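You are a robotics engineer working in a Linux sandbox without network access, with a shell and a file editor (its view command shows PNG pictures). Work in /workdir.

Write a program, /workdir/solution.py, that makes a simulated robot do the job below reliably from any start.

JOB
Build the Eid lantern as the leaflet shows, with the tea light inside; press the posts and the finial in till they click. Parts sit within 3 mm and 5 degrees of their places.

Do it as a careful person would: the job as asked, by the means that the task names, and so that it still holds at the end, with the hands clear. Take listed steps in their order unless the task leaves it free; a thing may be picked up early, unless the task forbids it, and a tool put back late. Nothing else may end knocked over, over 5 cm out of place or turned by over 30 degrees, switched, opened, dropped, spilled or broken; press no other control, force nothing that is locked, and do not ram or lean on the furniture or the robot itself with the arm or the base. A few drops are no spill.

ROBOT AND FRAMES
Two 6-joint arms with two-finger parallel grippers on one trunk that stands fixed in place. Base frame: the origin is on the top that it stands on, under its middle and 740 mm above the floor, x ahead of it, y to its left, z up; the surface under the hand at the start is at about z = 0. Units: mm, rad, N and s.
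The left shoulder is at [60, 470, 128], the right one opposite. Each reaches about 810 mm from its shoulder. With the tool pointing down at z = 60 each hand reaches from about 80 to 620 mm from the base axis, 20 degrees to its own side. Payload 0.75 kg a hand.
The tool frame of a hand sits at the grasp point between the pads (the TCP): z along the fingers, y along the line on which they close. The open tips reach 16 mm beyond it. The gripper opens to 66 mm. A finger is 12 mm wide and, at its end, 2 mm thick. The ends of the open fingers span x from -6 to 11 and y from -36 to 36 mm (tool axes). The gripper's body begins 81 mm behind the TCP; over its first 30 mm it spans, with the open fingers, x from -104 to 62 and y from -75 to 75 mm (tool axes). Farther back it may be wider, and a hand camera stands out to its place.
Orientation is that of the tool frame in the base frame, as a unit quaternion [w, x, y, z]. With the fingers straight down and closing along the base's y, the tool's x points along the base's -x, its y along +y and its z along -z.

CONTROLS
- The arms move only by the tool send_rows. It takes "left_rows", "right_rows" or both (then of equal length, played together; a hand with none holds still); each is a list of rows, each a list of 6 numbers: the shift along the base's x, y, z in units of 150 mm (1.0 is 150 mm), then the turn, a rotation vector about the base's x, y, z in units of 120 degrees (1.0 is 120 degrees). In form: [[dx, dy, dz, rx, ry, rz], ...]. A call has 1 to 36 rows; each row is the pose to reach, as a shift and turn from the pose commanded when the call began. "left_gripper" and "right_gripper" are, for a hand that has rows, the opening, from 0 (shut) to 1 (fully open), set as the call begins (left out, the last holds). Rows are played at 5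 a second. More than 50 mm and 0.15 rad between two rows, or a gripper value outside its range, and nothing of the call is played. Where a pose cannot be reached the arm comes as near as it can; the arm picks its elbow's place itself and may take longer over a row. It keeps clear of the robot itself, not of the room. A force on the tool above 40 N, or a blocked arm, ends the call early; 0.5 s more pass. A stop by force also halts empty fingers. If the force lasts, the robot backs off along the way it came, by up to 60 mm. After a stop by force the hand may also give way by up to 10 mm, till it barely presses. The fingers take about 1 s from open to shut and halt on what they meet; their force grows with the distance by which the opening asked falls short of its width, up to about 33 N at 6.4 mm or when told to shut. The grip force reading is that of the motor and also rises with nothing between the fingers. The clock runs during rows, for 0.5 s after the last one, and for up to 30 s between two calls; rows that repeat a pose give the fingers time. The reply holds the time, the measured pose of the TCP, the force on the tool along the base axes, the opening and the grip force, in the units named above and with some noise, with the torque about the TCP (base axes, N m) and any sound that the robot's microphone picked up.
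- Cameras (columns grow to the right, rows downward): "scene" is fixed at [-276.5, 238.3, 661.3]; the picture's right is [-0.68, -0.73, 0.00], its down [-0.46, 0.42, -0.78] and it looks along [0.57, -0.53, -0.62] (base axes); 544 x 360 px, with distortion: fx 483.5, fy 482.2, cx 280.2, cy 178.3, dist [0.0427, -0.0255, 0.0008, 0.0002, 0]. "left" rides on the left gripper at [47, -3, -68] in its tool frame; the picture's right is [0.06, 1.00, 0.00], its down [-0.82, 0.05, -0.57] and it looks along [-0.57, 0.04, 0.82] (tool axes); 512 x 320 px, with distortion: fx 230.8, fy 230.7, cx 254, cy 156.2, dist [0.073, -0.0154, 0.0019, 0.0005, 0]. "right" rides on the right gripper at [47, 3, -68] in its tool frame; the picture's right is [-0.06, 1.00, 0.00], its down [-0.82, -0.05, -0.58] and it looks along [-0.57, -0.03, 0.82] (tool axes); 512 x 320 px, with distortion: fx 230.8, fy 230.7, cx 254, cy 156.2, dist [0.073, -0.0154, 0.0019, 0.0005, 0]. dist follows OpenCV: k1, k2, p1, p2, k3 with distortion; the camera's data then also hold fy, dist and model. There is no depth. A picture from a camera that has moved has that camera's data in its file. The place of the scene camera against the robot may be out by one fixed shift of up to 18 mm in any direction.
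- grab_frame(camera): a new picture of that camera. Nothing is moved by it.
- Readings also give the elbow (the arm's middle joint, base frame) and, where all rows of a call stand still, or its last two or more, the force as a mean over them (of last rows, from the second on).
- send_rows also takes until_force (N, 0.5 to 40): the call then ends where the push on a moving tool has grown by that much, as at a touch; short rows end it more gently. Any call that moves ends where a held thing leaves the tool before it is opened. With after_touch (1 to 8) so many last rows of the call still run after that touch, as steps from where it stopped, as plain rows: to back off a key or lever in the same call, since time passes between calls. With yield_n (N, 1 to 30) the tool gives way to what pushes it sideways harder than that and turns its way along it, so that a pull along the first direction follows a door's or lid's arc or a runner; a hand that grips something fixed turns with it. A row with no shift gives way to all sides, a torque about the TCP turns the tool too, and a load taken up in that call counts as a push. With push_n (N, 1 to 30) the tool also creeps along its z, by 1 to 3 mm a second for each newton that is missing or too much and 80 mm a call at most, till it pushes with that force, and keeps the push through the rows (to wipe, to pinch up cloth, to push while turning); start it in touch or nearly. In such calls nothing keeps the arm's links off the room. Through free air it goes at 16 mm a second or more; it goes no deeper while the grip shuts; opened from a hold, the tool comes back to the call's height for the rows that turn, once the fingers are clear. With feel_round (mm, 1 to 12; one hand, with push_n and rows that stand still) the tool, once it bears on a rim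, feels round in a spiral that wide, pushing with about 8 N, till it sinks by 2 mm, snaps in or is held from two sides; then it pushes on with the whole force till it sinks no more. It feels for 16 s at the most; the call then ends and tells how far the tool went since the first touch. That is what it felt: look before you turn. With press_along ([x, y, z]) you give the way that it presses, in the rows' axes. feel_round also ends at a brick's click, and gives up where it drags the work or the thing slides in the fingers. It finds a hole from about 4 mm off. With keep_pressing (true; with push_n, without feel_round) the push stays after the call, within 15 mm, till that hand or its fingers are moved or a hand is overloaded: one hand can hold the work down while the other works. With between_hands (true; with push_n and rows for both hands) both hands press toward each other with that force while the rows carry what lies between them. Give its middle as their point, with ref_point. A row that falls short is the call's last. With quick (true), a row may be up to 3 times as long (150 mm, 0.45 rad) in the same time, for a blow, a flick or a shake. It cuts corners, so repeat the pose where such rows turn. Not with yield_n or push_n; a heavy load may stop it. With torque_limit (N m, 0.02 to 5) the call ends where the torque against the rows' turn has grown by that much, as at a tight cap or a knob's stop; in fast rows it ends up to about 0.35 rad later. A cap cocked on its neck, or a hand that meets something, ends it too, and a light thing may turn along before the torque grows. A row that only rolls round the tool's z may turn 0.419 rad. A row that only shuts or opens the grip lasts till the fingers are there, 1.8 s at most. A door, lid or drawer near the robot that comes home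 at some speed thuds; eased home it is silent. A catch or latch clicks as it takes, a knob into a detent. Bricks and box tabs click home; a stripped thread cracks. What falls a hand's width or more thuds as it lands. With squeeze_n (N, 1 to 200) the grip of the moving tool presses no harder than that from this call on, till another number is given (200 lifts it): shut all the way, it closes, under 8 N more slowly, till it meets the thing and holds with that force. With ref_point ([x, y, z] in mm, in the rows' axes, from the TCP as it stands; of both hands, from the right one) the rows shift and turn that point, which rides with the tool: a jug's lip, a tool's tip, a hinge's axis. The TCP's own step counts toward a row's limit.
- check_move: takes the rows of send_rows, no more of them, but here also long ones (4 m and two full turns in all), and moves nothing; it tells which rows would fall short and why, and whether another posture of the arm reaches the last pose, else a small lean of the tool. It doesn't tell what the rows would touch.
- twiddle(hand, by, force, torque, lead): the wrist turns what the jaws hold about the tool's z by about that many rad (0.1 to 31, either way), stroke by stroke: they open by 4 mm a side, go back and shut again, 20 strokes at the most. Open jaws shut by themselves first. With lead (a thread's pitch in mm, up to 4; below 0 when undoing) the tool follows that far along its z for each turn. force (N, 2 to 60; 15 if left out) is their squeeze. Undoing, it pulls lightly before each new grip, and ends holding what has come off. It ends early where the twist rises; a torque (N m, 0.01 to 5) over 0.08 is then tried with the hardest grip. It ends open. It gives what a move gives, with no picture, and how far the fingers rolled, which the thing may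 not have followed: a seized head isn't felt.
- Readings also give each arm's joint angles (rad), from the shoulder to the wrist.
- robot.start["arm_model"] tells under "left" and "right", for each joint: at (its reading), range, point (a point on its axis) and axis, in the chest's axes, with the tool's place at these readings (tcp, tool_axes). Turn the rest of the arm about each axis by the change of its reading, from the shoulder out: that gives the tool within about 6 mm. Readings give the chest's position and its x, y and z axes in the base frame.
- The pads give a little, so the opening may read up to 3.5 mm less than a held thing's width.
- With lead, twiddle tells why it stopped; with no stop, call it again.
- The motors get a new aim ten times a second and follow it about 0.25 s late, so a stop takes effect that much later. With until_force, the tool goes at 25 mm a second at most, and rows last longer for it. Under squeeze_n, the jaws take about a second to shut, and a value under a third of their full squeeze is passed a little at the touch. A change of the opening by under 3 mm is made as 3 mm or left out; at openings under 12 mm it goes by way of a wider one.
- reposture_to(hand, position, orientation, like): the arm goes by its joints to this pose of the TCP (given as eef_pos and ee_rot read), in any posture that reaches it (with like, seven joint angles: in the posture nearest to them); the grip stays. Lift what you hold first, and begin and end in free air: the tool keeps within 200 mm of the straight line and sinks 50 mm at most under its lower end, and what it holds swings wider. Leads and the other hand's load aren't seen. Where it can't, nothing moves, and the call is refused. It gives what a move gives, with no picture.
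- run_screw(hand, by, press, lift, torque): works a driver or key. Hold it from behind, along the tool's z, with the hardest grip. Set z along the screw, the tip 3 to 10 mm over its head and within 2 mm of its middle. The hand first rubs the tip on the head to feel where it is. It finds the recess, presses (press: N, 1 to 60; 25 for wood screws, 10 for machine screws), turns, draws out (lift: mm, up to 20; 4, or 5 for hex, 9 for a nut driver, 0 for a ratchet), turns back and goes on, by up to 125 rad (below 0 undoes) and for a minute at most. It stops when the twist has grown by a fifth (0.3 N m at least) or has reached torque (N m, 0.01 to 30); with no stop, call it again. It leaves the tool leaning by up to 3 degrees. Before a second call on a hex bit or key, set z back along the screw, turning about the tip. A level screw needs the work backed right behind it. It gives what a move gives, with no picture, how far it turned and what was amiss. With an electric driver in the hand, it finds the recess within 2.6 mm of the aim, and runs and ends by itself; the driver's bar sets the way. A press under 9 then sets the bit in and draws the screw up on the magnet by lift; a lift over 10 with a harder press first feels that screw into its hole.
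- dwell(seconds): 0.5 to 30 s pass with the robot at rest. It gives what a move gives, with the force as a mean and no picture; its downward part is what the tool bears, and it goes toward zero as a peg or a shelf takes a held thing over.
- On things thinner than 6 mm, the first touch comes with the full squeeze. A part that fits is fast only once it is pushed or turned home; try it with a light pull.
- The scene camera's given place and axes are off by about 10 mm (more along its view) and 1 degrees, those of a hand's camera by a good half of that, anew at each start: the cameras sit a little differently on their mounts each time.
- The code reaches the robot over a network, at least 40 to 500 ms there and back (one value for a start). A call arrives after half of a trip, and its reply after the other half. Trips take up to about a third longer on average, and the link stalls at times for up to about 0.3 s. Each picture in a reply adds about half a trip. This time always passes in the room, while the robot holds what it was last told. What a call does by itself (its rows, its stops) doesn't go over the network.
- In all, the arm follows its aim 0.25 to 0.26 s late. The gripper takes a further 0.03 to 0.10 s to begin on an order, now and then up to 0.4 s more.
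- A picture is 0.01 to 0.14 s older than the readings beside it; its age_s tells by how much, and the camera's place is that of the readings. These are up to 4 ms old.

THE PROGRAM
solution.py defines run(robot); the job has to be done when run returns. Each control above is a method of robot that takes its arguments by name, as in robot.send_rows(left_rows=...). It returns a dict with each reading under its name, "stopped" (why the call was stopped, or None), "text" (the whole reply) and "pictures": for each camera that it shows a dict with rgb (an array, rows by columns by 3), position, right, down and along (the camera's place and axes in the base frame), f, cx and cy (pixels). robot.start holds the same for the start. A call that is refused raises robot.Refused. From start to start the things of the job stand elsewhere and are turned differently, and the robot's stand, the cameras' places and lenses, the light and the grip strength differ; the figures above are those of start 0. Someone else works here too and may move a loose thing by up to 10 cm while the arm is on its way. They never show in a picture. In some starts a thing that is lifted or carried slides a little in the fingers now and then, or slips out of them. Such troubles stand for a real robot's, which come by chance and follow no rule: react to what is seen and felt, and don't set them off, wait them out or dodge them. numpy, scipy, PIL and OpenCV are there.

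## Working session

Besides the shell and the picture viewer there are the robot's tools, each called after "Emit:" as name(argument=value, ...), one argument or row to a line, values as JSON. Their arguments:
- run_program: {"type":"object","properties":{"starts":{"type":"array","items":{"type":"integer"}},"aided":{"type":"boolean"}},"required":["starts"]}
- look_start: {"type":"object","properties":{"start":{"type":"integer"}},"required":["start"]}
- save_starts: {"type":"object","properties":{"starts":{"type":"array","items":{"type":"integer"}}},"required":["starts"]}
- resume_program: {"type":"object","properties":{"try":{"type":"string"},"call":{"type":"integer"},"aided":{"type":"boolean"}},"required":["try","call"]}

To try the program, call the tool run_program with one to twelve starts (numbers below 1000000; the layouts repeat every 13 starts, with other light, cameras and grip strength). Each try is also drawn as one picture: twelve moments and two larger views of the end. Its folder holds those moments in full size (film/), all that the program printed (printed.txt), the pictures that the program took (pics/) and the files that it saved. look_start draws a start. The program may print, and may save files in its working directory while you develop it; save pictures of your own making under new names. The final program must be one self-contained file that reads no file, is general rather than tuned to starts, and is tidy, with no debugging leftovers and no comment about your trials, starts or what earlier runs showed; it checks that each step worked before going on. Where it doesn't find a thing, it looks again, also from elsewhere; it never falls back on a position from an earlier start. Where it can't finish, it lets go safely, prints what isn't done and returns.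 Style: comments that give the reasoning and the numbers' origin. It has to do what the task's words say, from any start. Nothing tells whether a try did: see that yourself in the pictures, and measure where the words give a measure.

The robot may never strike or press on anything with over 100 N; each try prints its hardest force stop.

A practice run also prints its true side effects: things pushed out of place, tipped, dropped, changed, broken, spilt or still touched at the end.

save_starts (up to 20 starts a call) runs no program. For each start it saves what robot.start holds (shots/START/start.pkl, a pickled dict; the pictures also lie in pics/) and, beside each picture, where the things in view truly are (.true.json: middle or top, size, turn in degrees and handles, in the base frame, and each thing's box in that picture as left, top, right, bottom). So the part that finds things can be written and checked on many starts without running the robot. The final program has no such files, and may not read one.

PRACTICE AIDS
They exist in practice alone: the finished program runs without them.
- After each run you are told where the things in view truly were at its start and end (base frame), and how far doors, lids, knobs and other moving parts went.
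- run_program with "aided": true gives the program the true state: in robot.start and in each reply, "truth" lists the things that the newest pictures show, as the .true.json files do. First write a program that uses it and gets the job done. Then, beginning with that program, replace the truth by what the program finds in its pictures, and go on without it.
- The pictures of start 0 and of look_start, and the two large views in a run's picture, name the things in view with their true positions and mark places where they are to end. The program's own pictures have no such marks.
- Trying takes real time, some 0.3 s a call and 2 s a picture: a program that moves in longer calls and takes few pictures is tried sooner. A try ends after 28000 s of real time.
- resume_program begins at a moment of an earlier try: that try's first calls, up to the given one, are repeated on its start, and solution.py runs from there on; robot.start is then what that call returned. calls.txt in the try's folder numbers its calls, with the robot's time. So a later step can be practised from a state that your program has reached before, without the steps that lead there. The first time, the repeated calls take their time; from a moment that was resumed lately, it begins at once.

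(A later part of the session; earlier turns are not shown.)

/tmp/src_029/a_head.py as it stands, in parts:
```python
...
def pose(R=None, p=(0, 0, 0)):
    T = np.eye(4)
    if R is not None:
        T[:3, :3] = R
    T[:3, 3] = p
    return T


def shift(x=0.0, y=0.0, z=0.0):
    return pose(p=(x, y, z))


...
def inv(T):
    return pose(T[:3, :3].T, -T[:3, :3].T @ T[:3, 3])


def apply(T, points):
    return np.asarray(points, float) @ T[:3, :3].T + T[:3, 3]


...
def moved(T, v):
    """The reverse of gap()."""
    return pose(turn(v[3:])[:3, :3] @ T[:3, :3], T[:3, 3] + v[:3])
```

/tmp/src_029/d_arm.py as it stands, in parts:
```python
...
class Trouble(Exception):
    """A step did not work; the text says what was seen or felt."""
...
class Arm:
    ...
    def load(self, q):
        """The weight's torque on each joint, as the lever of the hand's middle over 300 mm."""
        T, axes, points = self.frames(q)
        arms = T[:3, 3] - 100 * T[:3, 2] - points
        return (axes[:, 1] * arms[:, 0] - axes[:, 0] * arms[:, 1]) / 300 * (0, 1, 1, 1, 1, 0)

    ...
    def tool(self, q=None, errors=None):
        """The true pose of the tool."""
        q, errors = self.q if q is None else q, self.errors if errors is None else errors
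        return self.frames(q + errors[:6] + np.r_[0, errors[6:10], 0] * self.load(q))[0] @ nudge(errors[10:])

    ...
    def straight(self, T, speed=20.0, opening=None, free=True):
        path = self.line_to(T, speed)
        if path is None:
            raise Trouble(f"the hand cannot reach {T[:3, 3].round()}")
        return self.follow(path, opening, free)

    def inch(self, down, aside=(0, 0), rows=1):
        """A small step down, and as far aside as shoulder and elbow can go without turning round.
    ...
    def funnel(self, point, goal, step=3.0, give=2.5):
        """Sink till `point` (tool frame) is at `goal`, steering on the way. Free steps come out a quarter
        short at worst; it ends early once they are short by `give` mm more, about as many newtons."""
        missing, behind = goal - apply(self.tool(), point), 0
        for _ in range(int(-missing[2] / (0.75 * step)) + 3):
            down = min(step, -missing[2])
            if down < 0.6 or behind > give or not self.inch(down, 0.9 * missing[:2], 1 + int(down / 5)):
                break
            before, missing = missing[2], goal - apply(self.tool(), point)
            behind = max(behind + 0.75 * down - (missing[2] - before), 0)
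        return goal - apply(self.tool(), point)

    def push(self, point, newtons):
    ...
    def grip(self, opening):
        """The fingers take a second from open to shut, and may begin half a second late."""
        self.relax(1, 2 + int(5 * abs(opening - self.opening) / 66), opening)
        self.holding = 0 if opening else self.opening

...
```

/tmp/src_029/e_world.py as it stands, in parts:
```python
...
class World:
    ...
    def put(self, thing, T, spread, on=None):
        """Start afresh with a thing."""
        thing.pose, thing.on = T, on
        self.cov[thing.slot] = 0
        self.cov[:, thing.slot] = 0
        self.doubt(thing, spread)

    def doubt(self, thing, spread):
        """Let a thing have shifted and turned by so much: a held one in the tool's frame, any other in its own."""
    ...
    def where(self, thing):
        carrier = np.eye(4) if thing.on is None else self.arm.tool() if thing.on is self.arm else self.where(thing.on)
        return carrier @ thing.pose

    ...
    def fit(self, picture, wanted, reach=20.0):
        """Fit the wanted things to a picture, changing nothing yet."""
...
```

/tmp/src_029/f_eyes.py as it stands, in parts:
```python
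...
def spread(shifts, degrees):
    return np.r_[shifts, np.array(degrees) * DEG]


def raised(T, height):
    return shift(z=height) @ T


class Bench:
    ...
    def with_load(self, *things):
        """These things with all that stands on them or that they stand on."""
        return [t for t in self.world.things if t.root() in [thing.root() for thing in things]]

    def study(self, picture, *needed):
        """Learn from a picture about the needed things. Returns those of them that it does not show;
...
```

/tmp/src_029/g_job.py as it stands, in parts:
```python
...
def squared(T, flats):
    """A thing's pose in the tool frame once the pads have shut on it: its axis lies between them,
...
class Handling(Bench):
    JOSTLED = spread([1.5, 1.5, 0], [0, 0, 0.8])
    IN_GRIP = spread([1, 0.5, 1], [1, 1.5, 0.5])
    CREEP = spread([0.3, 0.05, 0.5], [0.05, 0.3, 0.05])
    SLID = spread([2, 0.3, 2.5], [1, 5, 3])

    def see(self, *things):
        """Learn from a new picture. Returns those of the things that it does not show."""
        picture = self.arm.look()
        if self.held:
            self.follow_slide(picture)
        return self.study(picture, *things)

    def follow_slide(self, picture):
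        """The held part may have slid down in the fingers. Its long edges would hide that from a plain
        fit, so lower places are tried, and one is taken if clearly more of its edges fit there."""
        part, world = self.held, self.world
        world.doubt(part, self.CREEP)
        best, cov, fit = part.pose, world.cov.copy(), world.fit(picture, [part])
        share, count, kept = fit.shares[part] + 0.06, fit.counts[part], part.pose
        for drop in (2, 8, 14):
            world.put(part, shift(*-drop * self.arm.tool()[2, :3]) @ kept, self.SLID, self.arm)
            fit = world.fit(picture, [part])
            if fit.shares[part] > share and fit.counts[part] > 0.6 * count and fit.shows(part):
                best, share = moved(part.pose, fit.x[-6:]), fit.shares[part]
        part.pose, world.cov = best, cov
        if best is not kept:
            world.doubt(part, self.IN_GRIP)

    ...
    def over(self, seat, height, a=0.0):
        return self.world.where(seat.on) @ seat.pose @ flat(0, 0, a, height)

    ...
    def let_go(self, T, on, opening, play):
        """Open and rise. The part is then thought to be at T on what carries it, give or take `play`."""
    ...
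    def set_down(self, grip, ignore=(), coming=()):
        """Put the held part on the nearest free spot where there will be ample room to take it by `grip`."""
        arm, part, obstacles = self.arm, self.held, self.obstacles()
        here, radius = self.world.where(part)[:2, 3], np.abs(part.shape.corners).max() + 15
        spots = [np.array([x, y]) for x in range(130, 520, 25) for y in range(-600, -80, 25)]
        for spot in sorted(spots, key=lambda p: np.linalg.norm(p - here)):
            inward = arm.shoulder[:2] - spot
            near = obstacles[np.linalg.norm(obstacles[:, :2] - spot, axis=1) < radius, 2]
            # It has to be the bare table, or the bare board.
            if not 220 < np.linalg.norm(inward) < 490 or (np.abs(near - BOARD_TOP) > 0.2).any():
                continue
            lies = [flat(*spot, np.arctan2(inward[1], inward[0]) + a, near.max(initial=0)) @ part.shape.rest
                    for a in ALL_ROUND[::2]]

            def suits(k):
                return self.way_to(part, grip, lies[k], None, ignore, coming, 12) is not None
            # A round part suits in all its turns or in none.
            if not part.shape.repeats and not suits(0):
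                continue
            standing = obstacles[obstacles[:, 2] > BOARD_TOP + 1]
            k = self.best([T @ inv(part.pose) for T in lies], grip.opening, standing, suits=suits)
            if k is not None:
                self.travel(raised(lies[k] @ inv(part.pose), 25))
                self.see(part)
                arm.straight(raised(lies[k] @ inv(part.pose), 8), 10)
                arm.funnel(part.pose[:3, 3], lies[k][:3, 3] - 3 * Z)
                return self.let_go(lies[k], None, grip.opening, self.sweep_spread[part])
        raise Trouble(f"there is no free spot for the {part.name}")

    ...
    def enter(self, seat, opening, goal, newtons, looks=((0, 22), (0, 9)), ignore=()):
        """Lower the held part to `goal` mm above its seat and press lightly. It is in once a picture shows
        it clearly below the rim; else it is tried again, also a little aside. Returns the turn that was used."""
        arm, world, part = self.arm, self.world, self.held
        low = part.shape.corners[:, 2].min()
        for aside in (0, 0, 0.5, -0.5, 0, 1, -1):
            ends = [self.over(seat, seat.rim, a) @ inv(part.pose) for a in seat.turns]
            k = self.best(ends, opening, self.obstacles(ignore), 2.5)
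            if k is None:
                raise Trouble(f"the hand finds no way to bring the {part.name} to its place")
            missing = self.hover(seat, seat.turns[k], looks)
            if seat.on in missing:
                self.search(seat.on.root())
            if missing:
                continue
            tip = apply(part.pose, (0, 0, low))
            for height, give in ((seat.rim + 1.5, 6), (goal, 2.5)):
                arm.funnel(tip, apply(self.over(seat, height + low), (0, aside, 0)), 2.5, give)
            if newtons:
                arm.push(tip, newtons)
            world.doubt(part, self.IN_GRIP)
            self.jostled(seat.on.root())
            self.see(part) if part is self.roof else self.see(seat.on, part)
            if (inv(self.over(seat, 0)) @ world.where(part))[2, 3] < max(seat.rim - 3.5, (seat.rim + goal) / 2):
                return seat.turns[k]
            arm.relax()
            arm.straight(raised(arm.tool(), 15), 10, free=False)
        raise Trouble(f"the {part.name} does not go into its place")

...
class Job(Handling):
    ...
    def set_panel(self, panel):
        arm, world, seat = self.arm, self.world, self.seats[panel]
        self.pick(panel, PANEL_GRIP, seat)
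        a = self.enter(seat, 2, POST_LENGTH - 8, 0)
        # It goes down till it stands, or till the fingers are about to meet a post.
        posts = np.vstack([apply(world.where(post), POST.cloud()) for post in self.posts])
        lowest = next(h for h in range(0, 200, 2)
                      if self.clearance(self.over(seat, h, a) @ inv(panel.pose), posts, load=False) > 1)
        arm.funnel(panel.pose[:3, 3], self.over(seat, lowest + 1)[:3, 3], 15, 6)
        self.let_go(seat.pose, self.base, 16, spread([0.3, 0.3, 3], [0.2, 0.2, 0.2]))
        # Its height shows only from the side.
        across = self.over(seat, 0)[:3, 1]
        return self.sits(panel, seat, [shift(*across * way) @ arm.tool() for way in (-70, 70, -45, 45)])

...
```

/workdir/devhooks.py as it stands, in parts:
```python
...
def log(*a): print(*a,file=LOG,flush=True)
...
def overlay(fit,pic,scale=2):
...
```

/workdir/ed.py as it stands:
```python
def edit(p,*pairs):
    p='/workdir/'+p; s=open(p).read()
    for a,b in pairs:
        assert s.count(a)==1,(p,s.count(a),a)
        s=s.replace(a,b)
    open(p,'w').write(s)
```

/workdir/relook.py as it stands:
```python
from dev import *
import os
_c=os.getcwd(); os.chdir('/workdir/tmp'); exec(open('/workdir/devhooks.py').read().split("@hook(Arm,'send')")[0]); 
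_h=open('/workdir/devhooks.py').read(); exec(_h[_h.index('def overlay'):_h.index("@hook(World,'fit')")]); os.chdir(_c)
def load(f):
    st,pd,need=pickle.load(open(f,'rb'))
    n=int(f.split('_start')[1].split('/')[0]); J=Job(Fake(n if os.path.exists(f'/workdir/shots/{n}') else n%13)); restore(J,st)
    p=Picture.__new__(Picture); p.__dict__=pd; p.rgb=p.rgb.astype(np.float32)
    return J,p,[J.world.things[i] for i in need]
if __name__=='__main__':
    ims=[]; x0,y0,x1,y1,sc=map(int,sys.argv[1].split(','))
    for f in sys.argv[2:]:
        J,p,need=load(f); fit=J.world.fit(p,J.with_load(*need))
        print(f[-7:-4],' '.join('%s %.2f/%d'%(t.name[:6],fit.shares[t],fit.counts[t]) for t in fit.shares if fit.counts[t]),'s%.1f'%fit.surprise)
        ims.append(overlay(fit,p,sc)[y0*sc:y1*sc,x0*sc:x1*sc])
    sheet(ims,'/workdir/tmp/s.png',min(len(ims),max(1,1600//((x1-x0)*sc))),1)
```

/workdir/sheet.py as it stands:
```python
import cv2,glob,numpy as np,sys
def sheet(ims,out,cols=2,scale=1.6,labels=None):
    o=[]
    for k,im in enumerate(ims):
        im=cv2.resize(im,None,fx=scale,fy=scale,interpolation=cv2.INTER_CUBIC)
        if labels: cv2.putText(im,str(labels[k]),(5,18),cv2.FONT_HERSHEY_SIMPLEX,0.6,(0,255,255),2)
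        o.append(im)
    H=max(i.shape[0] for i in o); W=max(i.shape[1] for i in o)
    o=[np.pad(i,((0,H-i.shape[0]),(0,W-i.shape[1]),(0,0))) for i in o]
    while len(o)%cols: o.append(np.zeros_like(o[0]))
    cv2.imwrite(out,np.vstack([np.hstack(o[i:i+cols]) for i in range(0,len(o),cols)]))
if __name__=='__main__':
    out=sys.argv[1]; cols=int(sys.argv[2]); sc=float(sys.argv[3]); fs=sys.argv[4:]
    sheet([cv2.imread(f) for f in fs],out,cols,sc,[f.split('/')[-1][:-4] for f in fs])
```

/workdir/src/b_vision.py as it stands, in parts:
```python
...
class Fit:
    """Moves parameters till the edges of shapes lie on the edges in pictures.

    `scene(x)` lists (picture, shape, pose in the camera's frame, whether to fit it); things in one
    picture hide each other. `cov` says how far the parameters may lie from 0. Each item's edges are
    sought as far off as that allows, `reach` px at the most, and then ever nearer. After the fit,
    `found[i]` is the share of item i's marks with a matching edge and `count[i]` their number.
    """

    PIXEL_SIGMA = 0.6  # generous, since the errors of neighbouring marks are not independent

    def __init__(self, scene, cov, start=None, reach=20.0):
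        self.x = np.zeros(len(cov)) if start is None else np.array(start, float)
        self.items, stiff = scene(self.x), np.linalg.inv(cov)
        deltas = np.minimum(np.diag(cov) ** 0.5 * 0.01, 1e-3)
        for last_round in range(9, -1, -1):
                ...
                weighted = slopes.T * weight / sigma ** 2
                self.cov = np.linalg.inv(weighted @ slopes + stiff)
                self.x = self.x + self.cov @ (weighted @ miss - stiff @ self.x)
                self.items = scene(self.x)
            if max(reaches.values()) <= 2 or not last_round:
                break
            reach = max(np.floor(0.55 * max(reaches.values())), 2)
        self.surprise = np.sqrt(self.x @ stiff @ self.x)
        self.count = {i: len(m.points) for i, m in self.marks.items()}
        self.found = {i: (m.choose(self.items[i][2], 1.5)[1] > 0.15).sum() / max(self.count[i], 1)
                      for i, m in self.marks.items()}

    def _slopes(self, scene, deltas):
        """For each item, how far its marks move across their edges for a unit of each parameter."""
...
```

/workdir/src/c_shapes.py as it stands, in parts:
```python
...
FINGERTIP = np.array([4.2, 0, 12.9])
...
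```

```bash
cd /workdir; cat > t14.py <<'E'
from dev import *
D=pickle.load(open('tmp/slide0.pkl','rb'))+pickle.load(open('tmp/slide1.pkl','rb'))
def err(rec,T):
    low={'post':-12,'finial':-9.8}.get(rec['name'],0); e=apply(T,(0,0,low))-apply(rec['ref'],(0,0,low))
    v=e@rec['down']; return np.linalg.norm(e-v*rec['down']),abs(v)
def choose(R,key,margin,use):
    best=R[0]; s=key(R[0])+margin
    for k in use:
        r=R[k]
        if key(r)>s and r['count']>0.6*R[0]['count']: best,s=r,key(r)
    return best
keys={'share':lambda r:r['share'],'w.7':lambda r:r['w'][0],'w1.5':lambda r:r['w'][1]}
for kind in ('panel','post','tea','roof','finial'):
    S=[r for r in D if kind in r['name']]; print(kind,len(S))
    for kn,margin,use in [('share',0.06,(1,3,4)),('share',0.06,(1,2,3,4)),('w.7',0.03,(1,2,3,4)),('w1.5',0.03,(1,2,3,4)),('w1.5',0.015,(1,2,3,4)),('w1.5',0.03,(1,2,3)),('w1.5',0.03,(2,3)),('w1.5',0.06,(1,2,3))]:
        line=''
        for d in (0,-3,-8):
            E=np.array([err(r,choose(r['fits'][d],keys[kn],margin,use)['T']) for r in S])
            line+='| d%d h>0.5:%2d h>1:%2d v>2:%2d v>4:%2d '%(d,(E[:,0]>0.5).sum(),(E[:,0]>1).sum(),(E[:,1]>2).sum(),(E[:,1]>4).sum())
        print('  %-5s %.3f %-12s'%(kn,margin,use),line)
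E
python3 t14.py
```

```text
panel 98
  share 0.060 (1, 3, 4)    | d0 h>0.5: 2 h>1: 1 v>2: 2 v>4: 1 | d-3 h>0.5:12 h>1: 9 v>2:28 v>4: 7 | d-8 h>0.5: 8 h>1: 3 v>2:15 v>4: 9 
  share 0.060 (1, 2, 3, 4) | d0 h>0.5: 2 h>1: 1 v>2: 2 v>4: 1 | d-3 h>0.5:11 h>1: 8 v>2:27 v>4: 7 | d-8 h>0.5: 8 h>1: 3 v>2:14 v>4: 8 
  w.7   0.030 (1, 2, 3, 4) | d0 h>0.5: 1 h>1: 0 v>2: 2 v>4: 2 | d-3 h>0.5: 2 h>1: 2 v>2: 8 v>4: 2 | d-8 h>0.5: 1 h>1: 1 v>2: 5 v>4: 2 
  w1.5  0.030 (1, 2, 3, 4) | d0 h>0.5: 1 h>1: 0 v>2: 1 v>4: 1 | d-3 h>0.5: 4 h>1: 2 v>2:11 v>4: 3 | d-8 h>0.5: 1 h>1: 1 v>2: 5 v>4: 2 
  w1.5  0.015 (1, 2, 3, 4) | d0 h>0.5: 3 h>1: 1 v>2: 4 v>4: 3 | d-3 h>0.5: 4 h>1: 2 v>2: 6 v>4: 3 | d-8 h>0.5: 1 h>1: 1 v>2: 5 v>4: 2 
  w1.5  0.030 (1, 2, 3)    | d0 h>0.5: 1 h>1: 0 v>2: 1 v>4: 1 | d-3 h>0.5: 2 h>1: 1 v>2: 9 v>4: 2 | d-8 h>0.5: 3 h>1: 2 v>2: 5 v>4: 1 
  w1.5  0.030 (2, 3)       | d0 h>0.5: 1 h>1: 0 v>2: 1 v>4: 1 | d-3 h>0.5: 3 h>1: 1 v>2:11 v>4: 4 | d-8 h>0.5: 3 h>1: 2 v>2: 4 v>4: 1 
  w1.5  0.060 (1, 2, 3)    | d0 h>0.5: 1 h>1: 0 v>2: 1 v>4: 1 | d-3 h>0.5: 5 h>1: 1 v>2:31 v>4: 5 | d-8 h>0.5: 3 h>1: 2 v>2: 5 v>4: 1 
post 136
  share 0.060 (1, 3, 4)    | d0 h>0.5: 0 h>1: 0 v>2: 0 v>4: 0 | d-3 h>0.5:15 h>1: 6 v>2: 6 v>4: 1 | d-8 h>0.5: 4 h>1: 2 v>2: 4 v>4: 2 
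  share 0.060 (1, 2, 3, 4) | d0 h>0.5: 0 h>1: 0 v>2: 0 v>4: 0 | d-3 h>0.5:12 h>1: 5 v>2: 2 v>4: 1 | d-8 h>0.5: 4 h>1: 2 v>2: 4 v>4: 2 
  w.7   0.030 (1, 2, 3, 4) | d0 h>0.5: 0 h>1: 0 v>2: 0 v>4: 0 | d-3 h>0.5: 4 h>1: 1 v>2: 2 v>4: 1 | d-8 h>0.5: 4 h>1: 2 v>2: 4 v>4: 2 
  w1.5  0.030 (1, 2, 3, 4) | d0 h>0.5: 0 h>1: 0 v>2: 0 v>4: 0 | d-3 h>0.5:10 h>1: 3 v>2: 3 v>4: 1 | d-8 h>0.5: 4 h>1: 2 v>2: 4 v>4: 2 
  w1.5  0.015 (1, 2, 3, 4) | d0 h>0.5: 0 h>1: 0 v>2: 0 v>4: 0 | d-3 h>0.5: 3 h>1: 1 v>2: 2 v>4: 1 | d-8 h>0.5: 4 h>1: 2 v>2: 4 v>4: 2 
  w1.5  0.030 (1, 2, 3)    | d0 h>0.5: 0 h>1: 0 v>2: 0 v>4: 0 | d-3 h>0.5:10 h>1: 3 v>2: 3 v>4: 1 | d-8 h>0.5: 4 h>1: 2 v>2: 4 v>4: 2 
  w1.5  0.030 (2, 3)       | d0 h>0.5: 0 h>1: 0 v>2: 0 v>4: 0 | d-3 h>0.5:12 h>1: 5 v>2: 3 v>4: 1 | d-8 h>0.5: 4 h>1: 2 v>2: 4 v>4: 2 
  w1.5  0.060 (1, 2, 3)    | d0 h>0.5: 0 h>1: 0 v>2: 0 v>4: 0 | d-3 h>0.5:16 h>1: 7 v>2: 9 v>4: 1 | d-8 h>0.5: 4 h>1: 2 v>2: 4 v>4: 4 
tea 30
  share 0.060 (1, 3, 4)    | d0 h>0.5: 0 h>1: 0 v>2: 0 v>4: 0 | d-3 h>0.5: 0 h>1: 0 v>2: 0 v>4: 0 | d-8 h>0.5: 0 h>1: 0 v>2: 0 v>4: 0 
  share 0.060 (1, 2, 3, 4) | d0 h>0.5: 0 h>1: 0 v>2: 0 v>4: 0 | d-3 h>0.5: 0 h>1: 0 v>2: 0 v>4: 0 | d-8 h>0.5: 0 h>1: 0 v>2: 0 v>4: 0 
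  w.7   0.030 (1, 2, 3, 4) | d0 h>0.5: 0 h>1: 0 v>2: 0 v>4: 0 | d-3 h>0.5: 0 h>1: 0 v>2: 0 v>4: 0 | d-8 h>0.5: 0 h>1: 0 v>2: 0 v>4: 0 
  w1.5  0.030 (1, 2, 3, 4) | d0 h>0.5: 0 h>1: 0 v>2: 0 v>4: 0 | d-3 h>0.5: 0 h>1: 0 v>2: 0 v>4: 0 | d-8 h>0.5: 0 h>1: 0 v>2: 0 v>4: 0 
  w1.5  0.015 (1, 2, 3, 4) | d0 h>0.5: 0 h>1: 0 v>2: 0 v>4: 0 | d-3 h>0.5: 0 h>1: 0 v>2: 0 v>4: 0 | d-8 h>0.5: 0 h>1: 0 v>2: 0 v>4: 0 
  w1.5  0.030 (1, 2, 3)    | d0 h>0.5: 0 h>1: 0 v>2: 0 v>4: 0 | d-3 h>0.5: 0 h>1: 0 v>2: 0 v>4: 0 | d-8 h>0.5: 0 h>1: 0 v>2: 0 v>4: 0 
  w1.5  0.030 (2, 3)       | d0 h>0.5: 0 h>1: 0 v>2: 0 v>4: 0 | d-3 h>0.5: 0 h>1: 0 v>2: 0 v>4: 0 | d-8 h>0.5: 0 h>1: 0 v>2: 0 v>4: 0 
  w1.5  0.060 (1, 2, 3)    | d0 h>0.5: 0 h>1: 0 v>2: 0 v>4: 0 | d-3 h>0.5: 0 h>1: 0 v>2: 0 v>4: 0 | d-8 h>0.5: 0 h>1: 0 v>2: 0 v>4: 0 
roof 24
  share 0.060 (1, 3, 4)    | d0 h>0.5: 0 h>1: 0 v>2: 0 v>4: 0 | d-3 h>0.5: 1 h>1: 0 v>2: 0 v>4: 0 | d-8 h>0.5: 0 h>1: 0 v>2: 0 v>4: 0 
  share 0.060 (1, 2, 3, 4) | d0 h>0.5: 0 h>1: 0 v>2: 0 v>4: 0 | d-3 h>0.5: 1 h>1: 0 v>2: 0 v>4: 0 | d-8 h>0.5: 0 h>1: 0 v>2: 0 v>4: 0 
  w.7   0.030 (1, 2, 3, 4) | d0 h>0.5: 0 h>1: 0 v>2: 0 v>4: 0 | d-3 h>0.5: 1 h>1: 0 v>2: 0 v>4: 0 | d-8 h>0.5: 0 h>1: 0 v>2: 0 v>4: 0 
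  w1.5  0.030 (1, 2, 3, 4) | d0 h>0.5: 0 h>1: 0 v>2: 0 v>4: 0 | d-3 h>0.5: 1 h>1: 0 v>2: 0 v>4: 0 | d-8 h>0.5: 0 h>1: 0 v>2: 0 v>4: 0 
  w1.5  0.015 (1, 2, 3, 4) | d0 h>0.5: 0 h>1: 0 v>2: 0 v>4: 0 | d-3 h>0.5: 1 h>1: 0 v>2: 0 v>4: 0 | d-8 h>0.5: 0 h>1: 0 v>2: 0 v>4: 0 
  w1.5  0.030 (1, 2, 3)    | d0 h>0.5: 0 h>1: 0 v>2: 0 v>4: 0 | d-3 h>0.5: 1 h>1: 0 v>2: 0 v>4: 0 | d-8 h>0.5: 0 h>1: 0 v>2: 0 v>4: 0 
  w1.5  0.030 (2, 3)       | d0 h>0.5: 0 h>1: 0 v>2: 0 v>4: 0 | d-3 h>0.5: 1 h>1: 0 v>2: 0 v>4: 0 | d-8 h>0.5: 0 h>1: 0 v>2: 0 v>4: 0 
  w1.5  0.060 (1, 2, 3)    | d0 h>0.5: 0 h>1: 0 v>2: 0 v>4: 0 | d-3 h>0.5: 1 h>1: 0 v>2: 0 v>4: 0 | d-8 h>0.5: 0 h>1: 0 v>2: 0 v>4: 0 
finial 32
  share 0.060 (1, 3, 4)    | d0 h>0.5: 1 h>1: 1 v>2: 1 v>4: 0 | d-3 h>0.5: 6 h>1: 2 v>2: 3 v>4: 0 | d-8 h>0.5: 1 h>1: 1 v>2: 1 v>4: 0 
  share 0.060 (1, 2, 3, 4) | d0 h>0.5: 1 h>1: 1 v>2: 1 v>4: 0 | d-3 h>0.5: 6 h>1: 2 v>2: 3 v>4: 0 | d-8 h>0.5: 1 h>1: 1 v>2: 1 v>4: 0 
  w.7   0.030 (1, 2, 3, 4) | d0 h>0.5: 0 h>1: 0 v>2: 0 v>4: 0 | d-3 h>0.5: 1 h>1: 0 v>2: 1 v>4: 0 | d-8 h>0.5: 2 h>1: 2 v>2: 2 v>4: 0 
  w1.5  0.030 (1, 2, 3, 4) | d0 h>0.5: 1 h>1: 0 v>2: 1 v>4: 0 | d-3 h>0.5: 3 h>1: 1 v>2: 2 v>4: 0 | d-8 h>0.5: 3 h>1: 1 v>2: 2 v>4: 0 
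  w1.5  0.015 (1, 2, 3, 4) | d0 h>0.5: 2 h>1: 1 v>2: 2 v>4: 1 | d-3 h>0.5: 2 h>1: 1 v>2: 2 v>4: 0 | d-8 h>0.5: 3 h>1: 1 v>2: 2 v>4: 0 
  w1.5  0.030 (1, 2, 3)    | d0 h>0.5: 1 h>1: 0 v>2: 1 v>4: 0 | d-3 h>0.5: 3 h>1: 1 v>2: 2 v>4: 0 | d-8 h>0.5: 3 h>1: 2 v>2: 2 v>4: 0 
  w1.5  0.030 (2, 3)       | d0 h>0.5: 1 h>1: 0 v>2: 1 v>4: 0 | d-3 h>0.5: 4 h>1: 1 v>2: 2 v>4: 0 | d-8 h>0.5: 1 h>1: 1 v>2: 1 v>4: 0 
  w1.5  0.060 (1, 2, 3)    | d0 h>0.5: 0 h>1: 0 v>2: 0 v>4: 0 | d-3 h>0.5: 7 h>1: 2 v>2: 3 v>4: 0 | d-8 h>0.5: 3 h>1: 2 v>2: 2 v>4: 0 
```

```bash
cd /workdir; cat > t15.py <<'E'
import glob,re,numpy as np
for d in sorted(glob.glob('runs/02[569]_start*')):
    L=open(d+'/log.txt').read().split('\n'); first=[];free=[];short=[];long_=[]
    prev=None;k=0
    for l in L:
        m=re.match(r'\s*\d+\s+[\d.]+ (\w+)\s+held \[([^\]]*)\].*F \[([^\]]*)\]',l)
        if not m: continue
        z=float(m[2].split()[2]); F=float(m[3].split()[2])
        if m[1]=='inch':
            k+=1
            if k<=2 and z<140: first.append(F)
            if prev is not None and prev-z>11: long_.append(F)
        else: k=0
        prev=z
    if first: print(d[5:],'first two steps: %.1f..%.1f (n %d)'%(min(first),max(first),len(first)),'  long steps:',np.sort(long_)[[0,len(long_)//2,-3,-2,-1]] if long_ else '')
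E
python3 t15.py; cat > t16.py <<'E'
from relook import *
J,p,need=load('runs/029_start8/look_212.pkl'); fit=J.world.fit(p,J.with_load(*need))
print(' '.join('%s %.2f/%d'%(t.name[:6],fit.shares[t],fit.counts[t]) for t in fit.shares if fit.counts[t]),'s%.1f'%fit.surprise)
cv2.imwrite('tmp/s.png',overlay(fit,p,2))
for k in (1,2,3):
    J,p,need=load('runs/029_start8/look_212.pkl'); J.world.doubt(J.base,k*J.JOSTLED); fit=J.world.fit(p,J.with_load(*need))
    print(' '.join('%s %.2f/%d'%(t.name[:6],fit.shares[t],fit.counts[t]) for t in fit.shares if fit.counts[t]),'s%.1f'%fit.surprise,fit.x[16:22])
E
python3 t16.py
```

```text
025_start1 first two steps: -0.5..1.7 (n 22)   long steps: [0.4 1.7 2.7 2.8 2.8]
025_start2 first two steps: -0.1..1.9 (n 22)   long steps: [0.3 1.7 3.3 3.4 3.5]
025_start3 first two steps: -0.2..1.5 (n 22)   long steps: [0.7 1.7 2.9 3.  3.1]
025_start4 first two steps: -0.8..2.4 (n 22)   long steps: [0.3 1.8 4.2 4.5 4.5]
026_start10 first two steps: -0.6..2.1 (n 20)   long steps: [0.1 1.8 3.4 3.5 4.2]
026_start11 first two steps: 0.1..1.2 (n 8)   long steps: 
026_start12 first two steps: -0.5..2.1 (n 22)   long steps: [0.6 1.6 2.3 2.6 2.7]
026_start5 first two steps: -0.9..1.7 (n 20)   long steps: [-0.3  1.3  4.1  6.   6.1]
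026_start6 first two steps: -1.0..1.4 (n 22)   long steps: [0.1 1.3 2.  2.3 2.6]
026_start7 first two steps: 0.2..1.4 (n 10)   long steps: 
026_start9 first two steps: 0.4..2.0 (n 20)   long steps: [0.6 1.6 2.6 2.6 3.5]
029_start11 first two steps: -0.9..1.9 (n 30)   long steps: [0.4 1.8 3.8 5.  9.1]
029_start15 first two steps: -0.8..2.0 (n 22)   long steps: [0.5 1.8 2.5 2.7 2.9]
029_start16 first two steps: -1.0..2.1 (n 22)   long steps: [0.4 1.9 3.8 4.5 5.1]
029_start17 first two steps: 0.2..1.5 (n 18)   long steps: [ 0.8 12.4 23.2 23.7 25.2]
029_start7 first two steps: -0.5..2.3 (n 22)   long steps: [0.2 1.2 1.9 1.9 2.8]
029_start8 first two steps: -0.6..2.0 (n 22)   long steps: 
base 0.37/185 post 1.00/37 post 0.00/36 post 0.00/57 tea li 0.88/216 s3.9
base 0.90/164 post 0.95/41 post 0.95/39 post 0.96/114 tea li 0.88/216 s2.2 [-0.45  1.73  0.   -0.    0.   -0.02]
base 0.90/164 post 0.95/41 post 0.97/39 post 0.96/114 tea li 0.88/216 s1.3 [-0.46  1.74  0.   -0.    0.   -0.02]
base 0.90/164 post 0.95/41 post 0.97/39 post 0.96/114 tea li 0.88/216 s1.0 [-0.46  1.74  0.   -0.    0.   -0.02]
```

```bash
cd /workdir; python3 - <<'E'
from ed import edit
edit('src/b_vision.py',
("""    `found[i]` is the share of item i's marks with a matching edge and `count[i]` their number.
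""","""    `count[i]` is the number of item i's marks, `found[i]` the share of them with a matching edge, and
    `quality[i]` a finer measure, from 0 to 1, of how strong those edges are and how well they are met.
"""),
("""                      for i, m in self.marks.items()}

    def _slopes""","""                      for i, m in self.marks.items()}
        self.quality = {i: m.choose(self.items[i][2], 0.7)[1].sum() / max(self.count[i], 1)
                        for i, m in self.marks.items()}

    def _slopes"""))
edit('src/d_arm.py',
("""        \"\"\"Sink till `point` (tool frame) is at `goal`, steering on the way. Free steps come out a quarter
        short at worst; it ends early once they are short by `give` mm more, about as many newtons.\"\"\"
        missing, behind = goal - apply(self.tool(), point), 0
        for _ in range(int(-missing[2] / (0.75 * step)) + 3):
            down = min(step, -missing[2])
            if down < 0.6 or behind > give or not self.inch(down, 0.9 * missing[:2], 1 + int(down / 5)):
                break
            before, missing = missing[2], goal - apply(self.tool(), point)
            behind = max(behind + 0.75 * down - (missing[2] - before), 0)
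        return goal - apply(self.tool(), point)
""","""        \"\"\"Sink till `point` (tool frame) is at `goal`, steering on the way; returns whether it got there.

        Free steps come out a quarter short at worst, and their force varies by 3 N. So it counts as held up
        once the force has grown by 7 N, or by 2 N with the steps short by `give` mm more.\"\"\"
        missing, behind, least = goal - apply(self.tool(), point), 0, self.force[2]
        for _ in range(int(-missing[2] / (0.75 * step)) + 5):
            down = min(step, -missing[2])
            if down < 0.6:
                return True
            if not self.inch(down, 0.9 * missing[:2], 1 + int(down / 5)):
                break
            before, missing = missing[2], goal - apply(self.tool(), point)
            behind, least = max(behind + 0.75 * down - (missing[2] - before), 0), min(least, self.force[2])
            if self.force[2] - least > (2 if behind > give else 7):
                break
        return False
"""))
edit('src/g_job.py',
("""    IN_GRIP = spread([1, 0.5, 1], [1, 1.5, 0.5])
    CREEP = spread([0.3, 0.05, 0.5], [0.05, 0.3, 0.05])
    SLID = spread([2, 0.3, 2.5], [1, 5, 3])
""","""    # The pads keep a part in their plane to a few tenths; within it, it may sit anyhow.
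    IN_GRIP = spread([1, 0.2, 1], [0.35, 1.5, 0.35])
    CREEP = spread([0.3, 0.05, 0.5], [0.05, 0.3, 0.05])
    SLID = spread([1.5, 0.15, 2.5], [0.3, 4, 0.3])
    SLID_IF_ROUND = spread([1.5, 0.3, 2.5], [1, 4, 2])
"""),
("""        return self.study(picture, *things)

    def follow_slide""","""        missing = self.study(picture, *things)
        if not missing:
            return []
        for root in {thing.root() for thing in missing} - {self.held}:
            self.world.doubt(root, 2 * self.JOSTLED)
        return self.study(picture, *things)

    def follow_slide"""),
("""        fit, so lower places are tried, and one is taken if clearly more of its edges fit there.\"\"\"""",
 """        fit, so lower places are tried, and one is taken if its edges fit clearly better there.\"\"\""""),
("""        share, count, kept = fit.shares[part] + 0.06, fit.counts[part], part.pose
        for drop in (2, 8, 14):
            world.put(part, shift(*-drop * self.arm.tool()[2, :3]) @ kept, self.SLID, self.arm)
            fit = world.fit(picture, [part])
            if fit.shares[part] > share and fit.counts[part] > 0.6 * count and fit.shows(part):
                best, share = moved(part.pose, fit.x[-6:]), fit.shares[part]
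""","""        quality, count, kept = fit.quality[0] + 0.03, fit.counts[part], part.pose
        flats = part in self.posts + self.panels
        for drop in (1, 5, 9, 13):
            T = shift(*-drop * self.arm.tool()[2, :3]) @ squared(kept, flats)
            world.put(part, T, self.SLID if flats else self.SLID_IF_ROUND, self.arm)
            fit = world.fit(picture, [part])
            if fit.quality[0] > quality and fit.counts[part] > 0.6 * count and fit.shows(part):
                best, quality = moved(part.pose, fit.x[-6:]), fit.quality[0]
"""),
("""                return self.let_go(lies[k], None, grip.opening, self.sweep_spread[part])""",
 """                return self.let_go(lies[k], None, grip.opening, self.sweep_spread[part] * (1, 1, 0.1, 1, 1, 1))"""),
("""        \"\"\"Lower the held part to `goal` mm above its seat and press lightly. It is in once a picture shows
        it clearly below the rim; else it is tried again, also a little aside. Returns the turn that was used.\"\"\"""",
 """        \"\"\"Lower the held part to `goal` mm above its seat and press with so many newtons; with none, it has
        to get there freely. It is in once a picture shows it clearly below the rim, or the fingertips down
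        on the rim; else it is tried again, also a little aside. Returns the turn that was used.\"\"\""""),
("""                arm.funnel(tip, apply(self.over(seat, height + low), (0, aside, 0)), 2.5, give)
""","""                freely = arm.funnel(tip, apply(self.over(seat, height + low), (0, aside, 0)), 2.5, give)
"""),
("""            if (inv(self.over(seat, 0)) @ world.where(part))[2, 3] < max(seat.rim - 3.5, (seat.rim + goal) / 2):
                return seat.turns[k]
""","""            height, tips = apply(inv(self.over(seat, 0)) @ arm.tool(), [part.pose[:3, 3], FINGERTIP])[:, 2]
            if (newtons or freely) and (height < max(seat.rim - 3.5, (seat.rim + goal) / 2) or tips < seat.rim + 1.5):
                return seat.turns[k]
"""),
("""            arm.straight(raised(arm.tool(), 15), 10, free=False)
        raise Trouble(f"the {part.name} does not go""","""            arm.straight(raised(arm.tool(), max(seat.rim - height, 0) + 15), 10, free=False)
        raise Trouble(f"the {part.name} does not go"""),
("""POST_LENGTH - 8, 0)""","""POST_LENGTH - 14, 0)"""),
)
E
grep -n "SLID" src/*.py; ./build.sh x_all.py
```

```text
src/g_job.py:86:    SLID = spread([1.5, 0.15, 2.5], [0.3, 4, 0.3])
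src/g_job.py:87:    SLID_IF_ROUND = spread([1.5, 0.3, 2.5], [1, 4, 2])
src/g_job.py:111:            world.put(part, T, self.SLID if flats else self.SLID_IF_ROUND, self.arm)
src/g_job.py:282:        self.let_go(place, None, 36, self.SLID)
1799 solution.py
```

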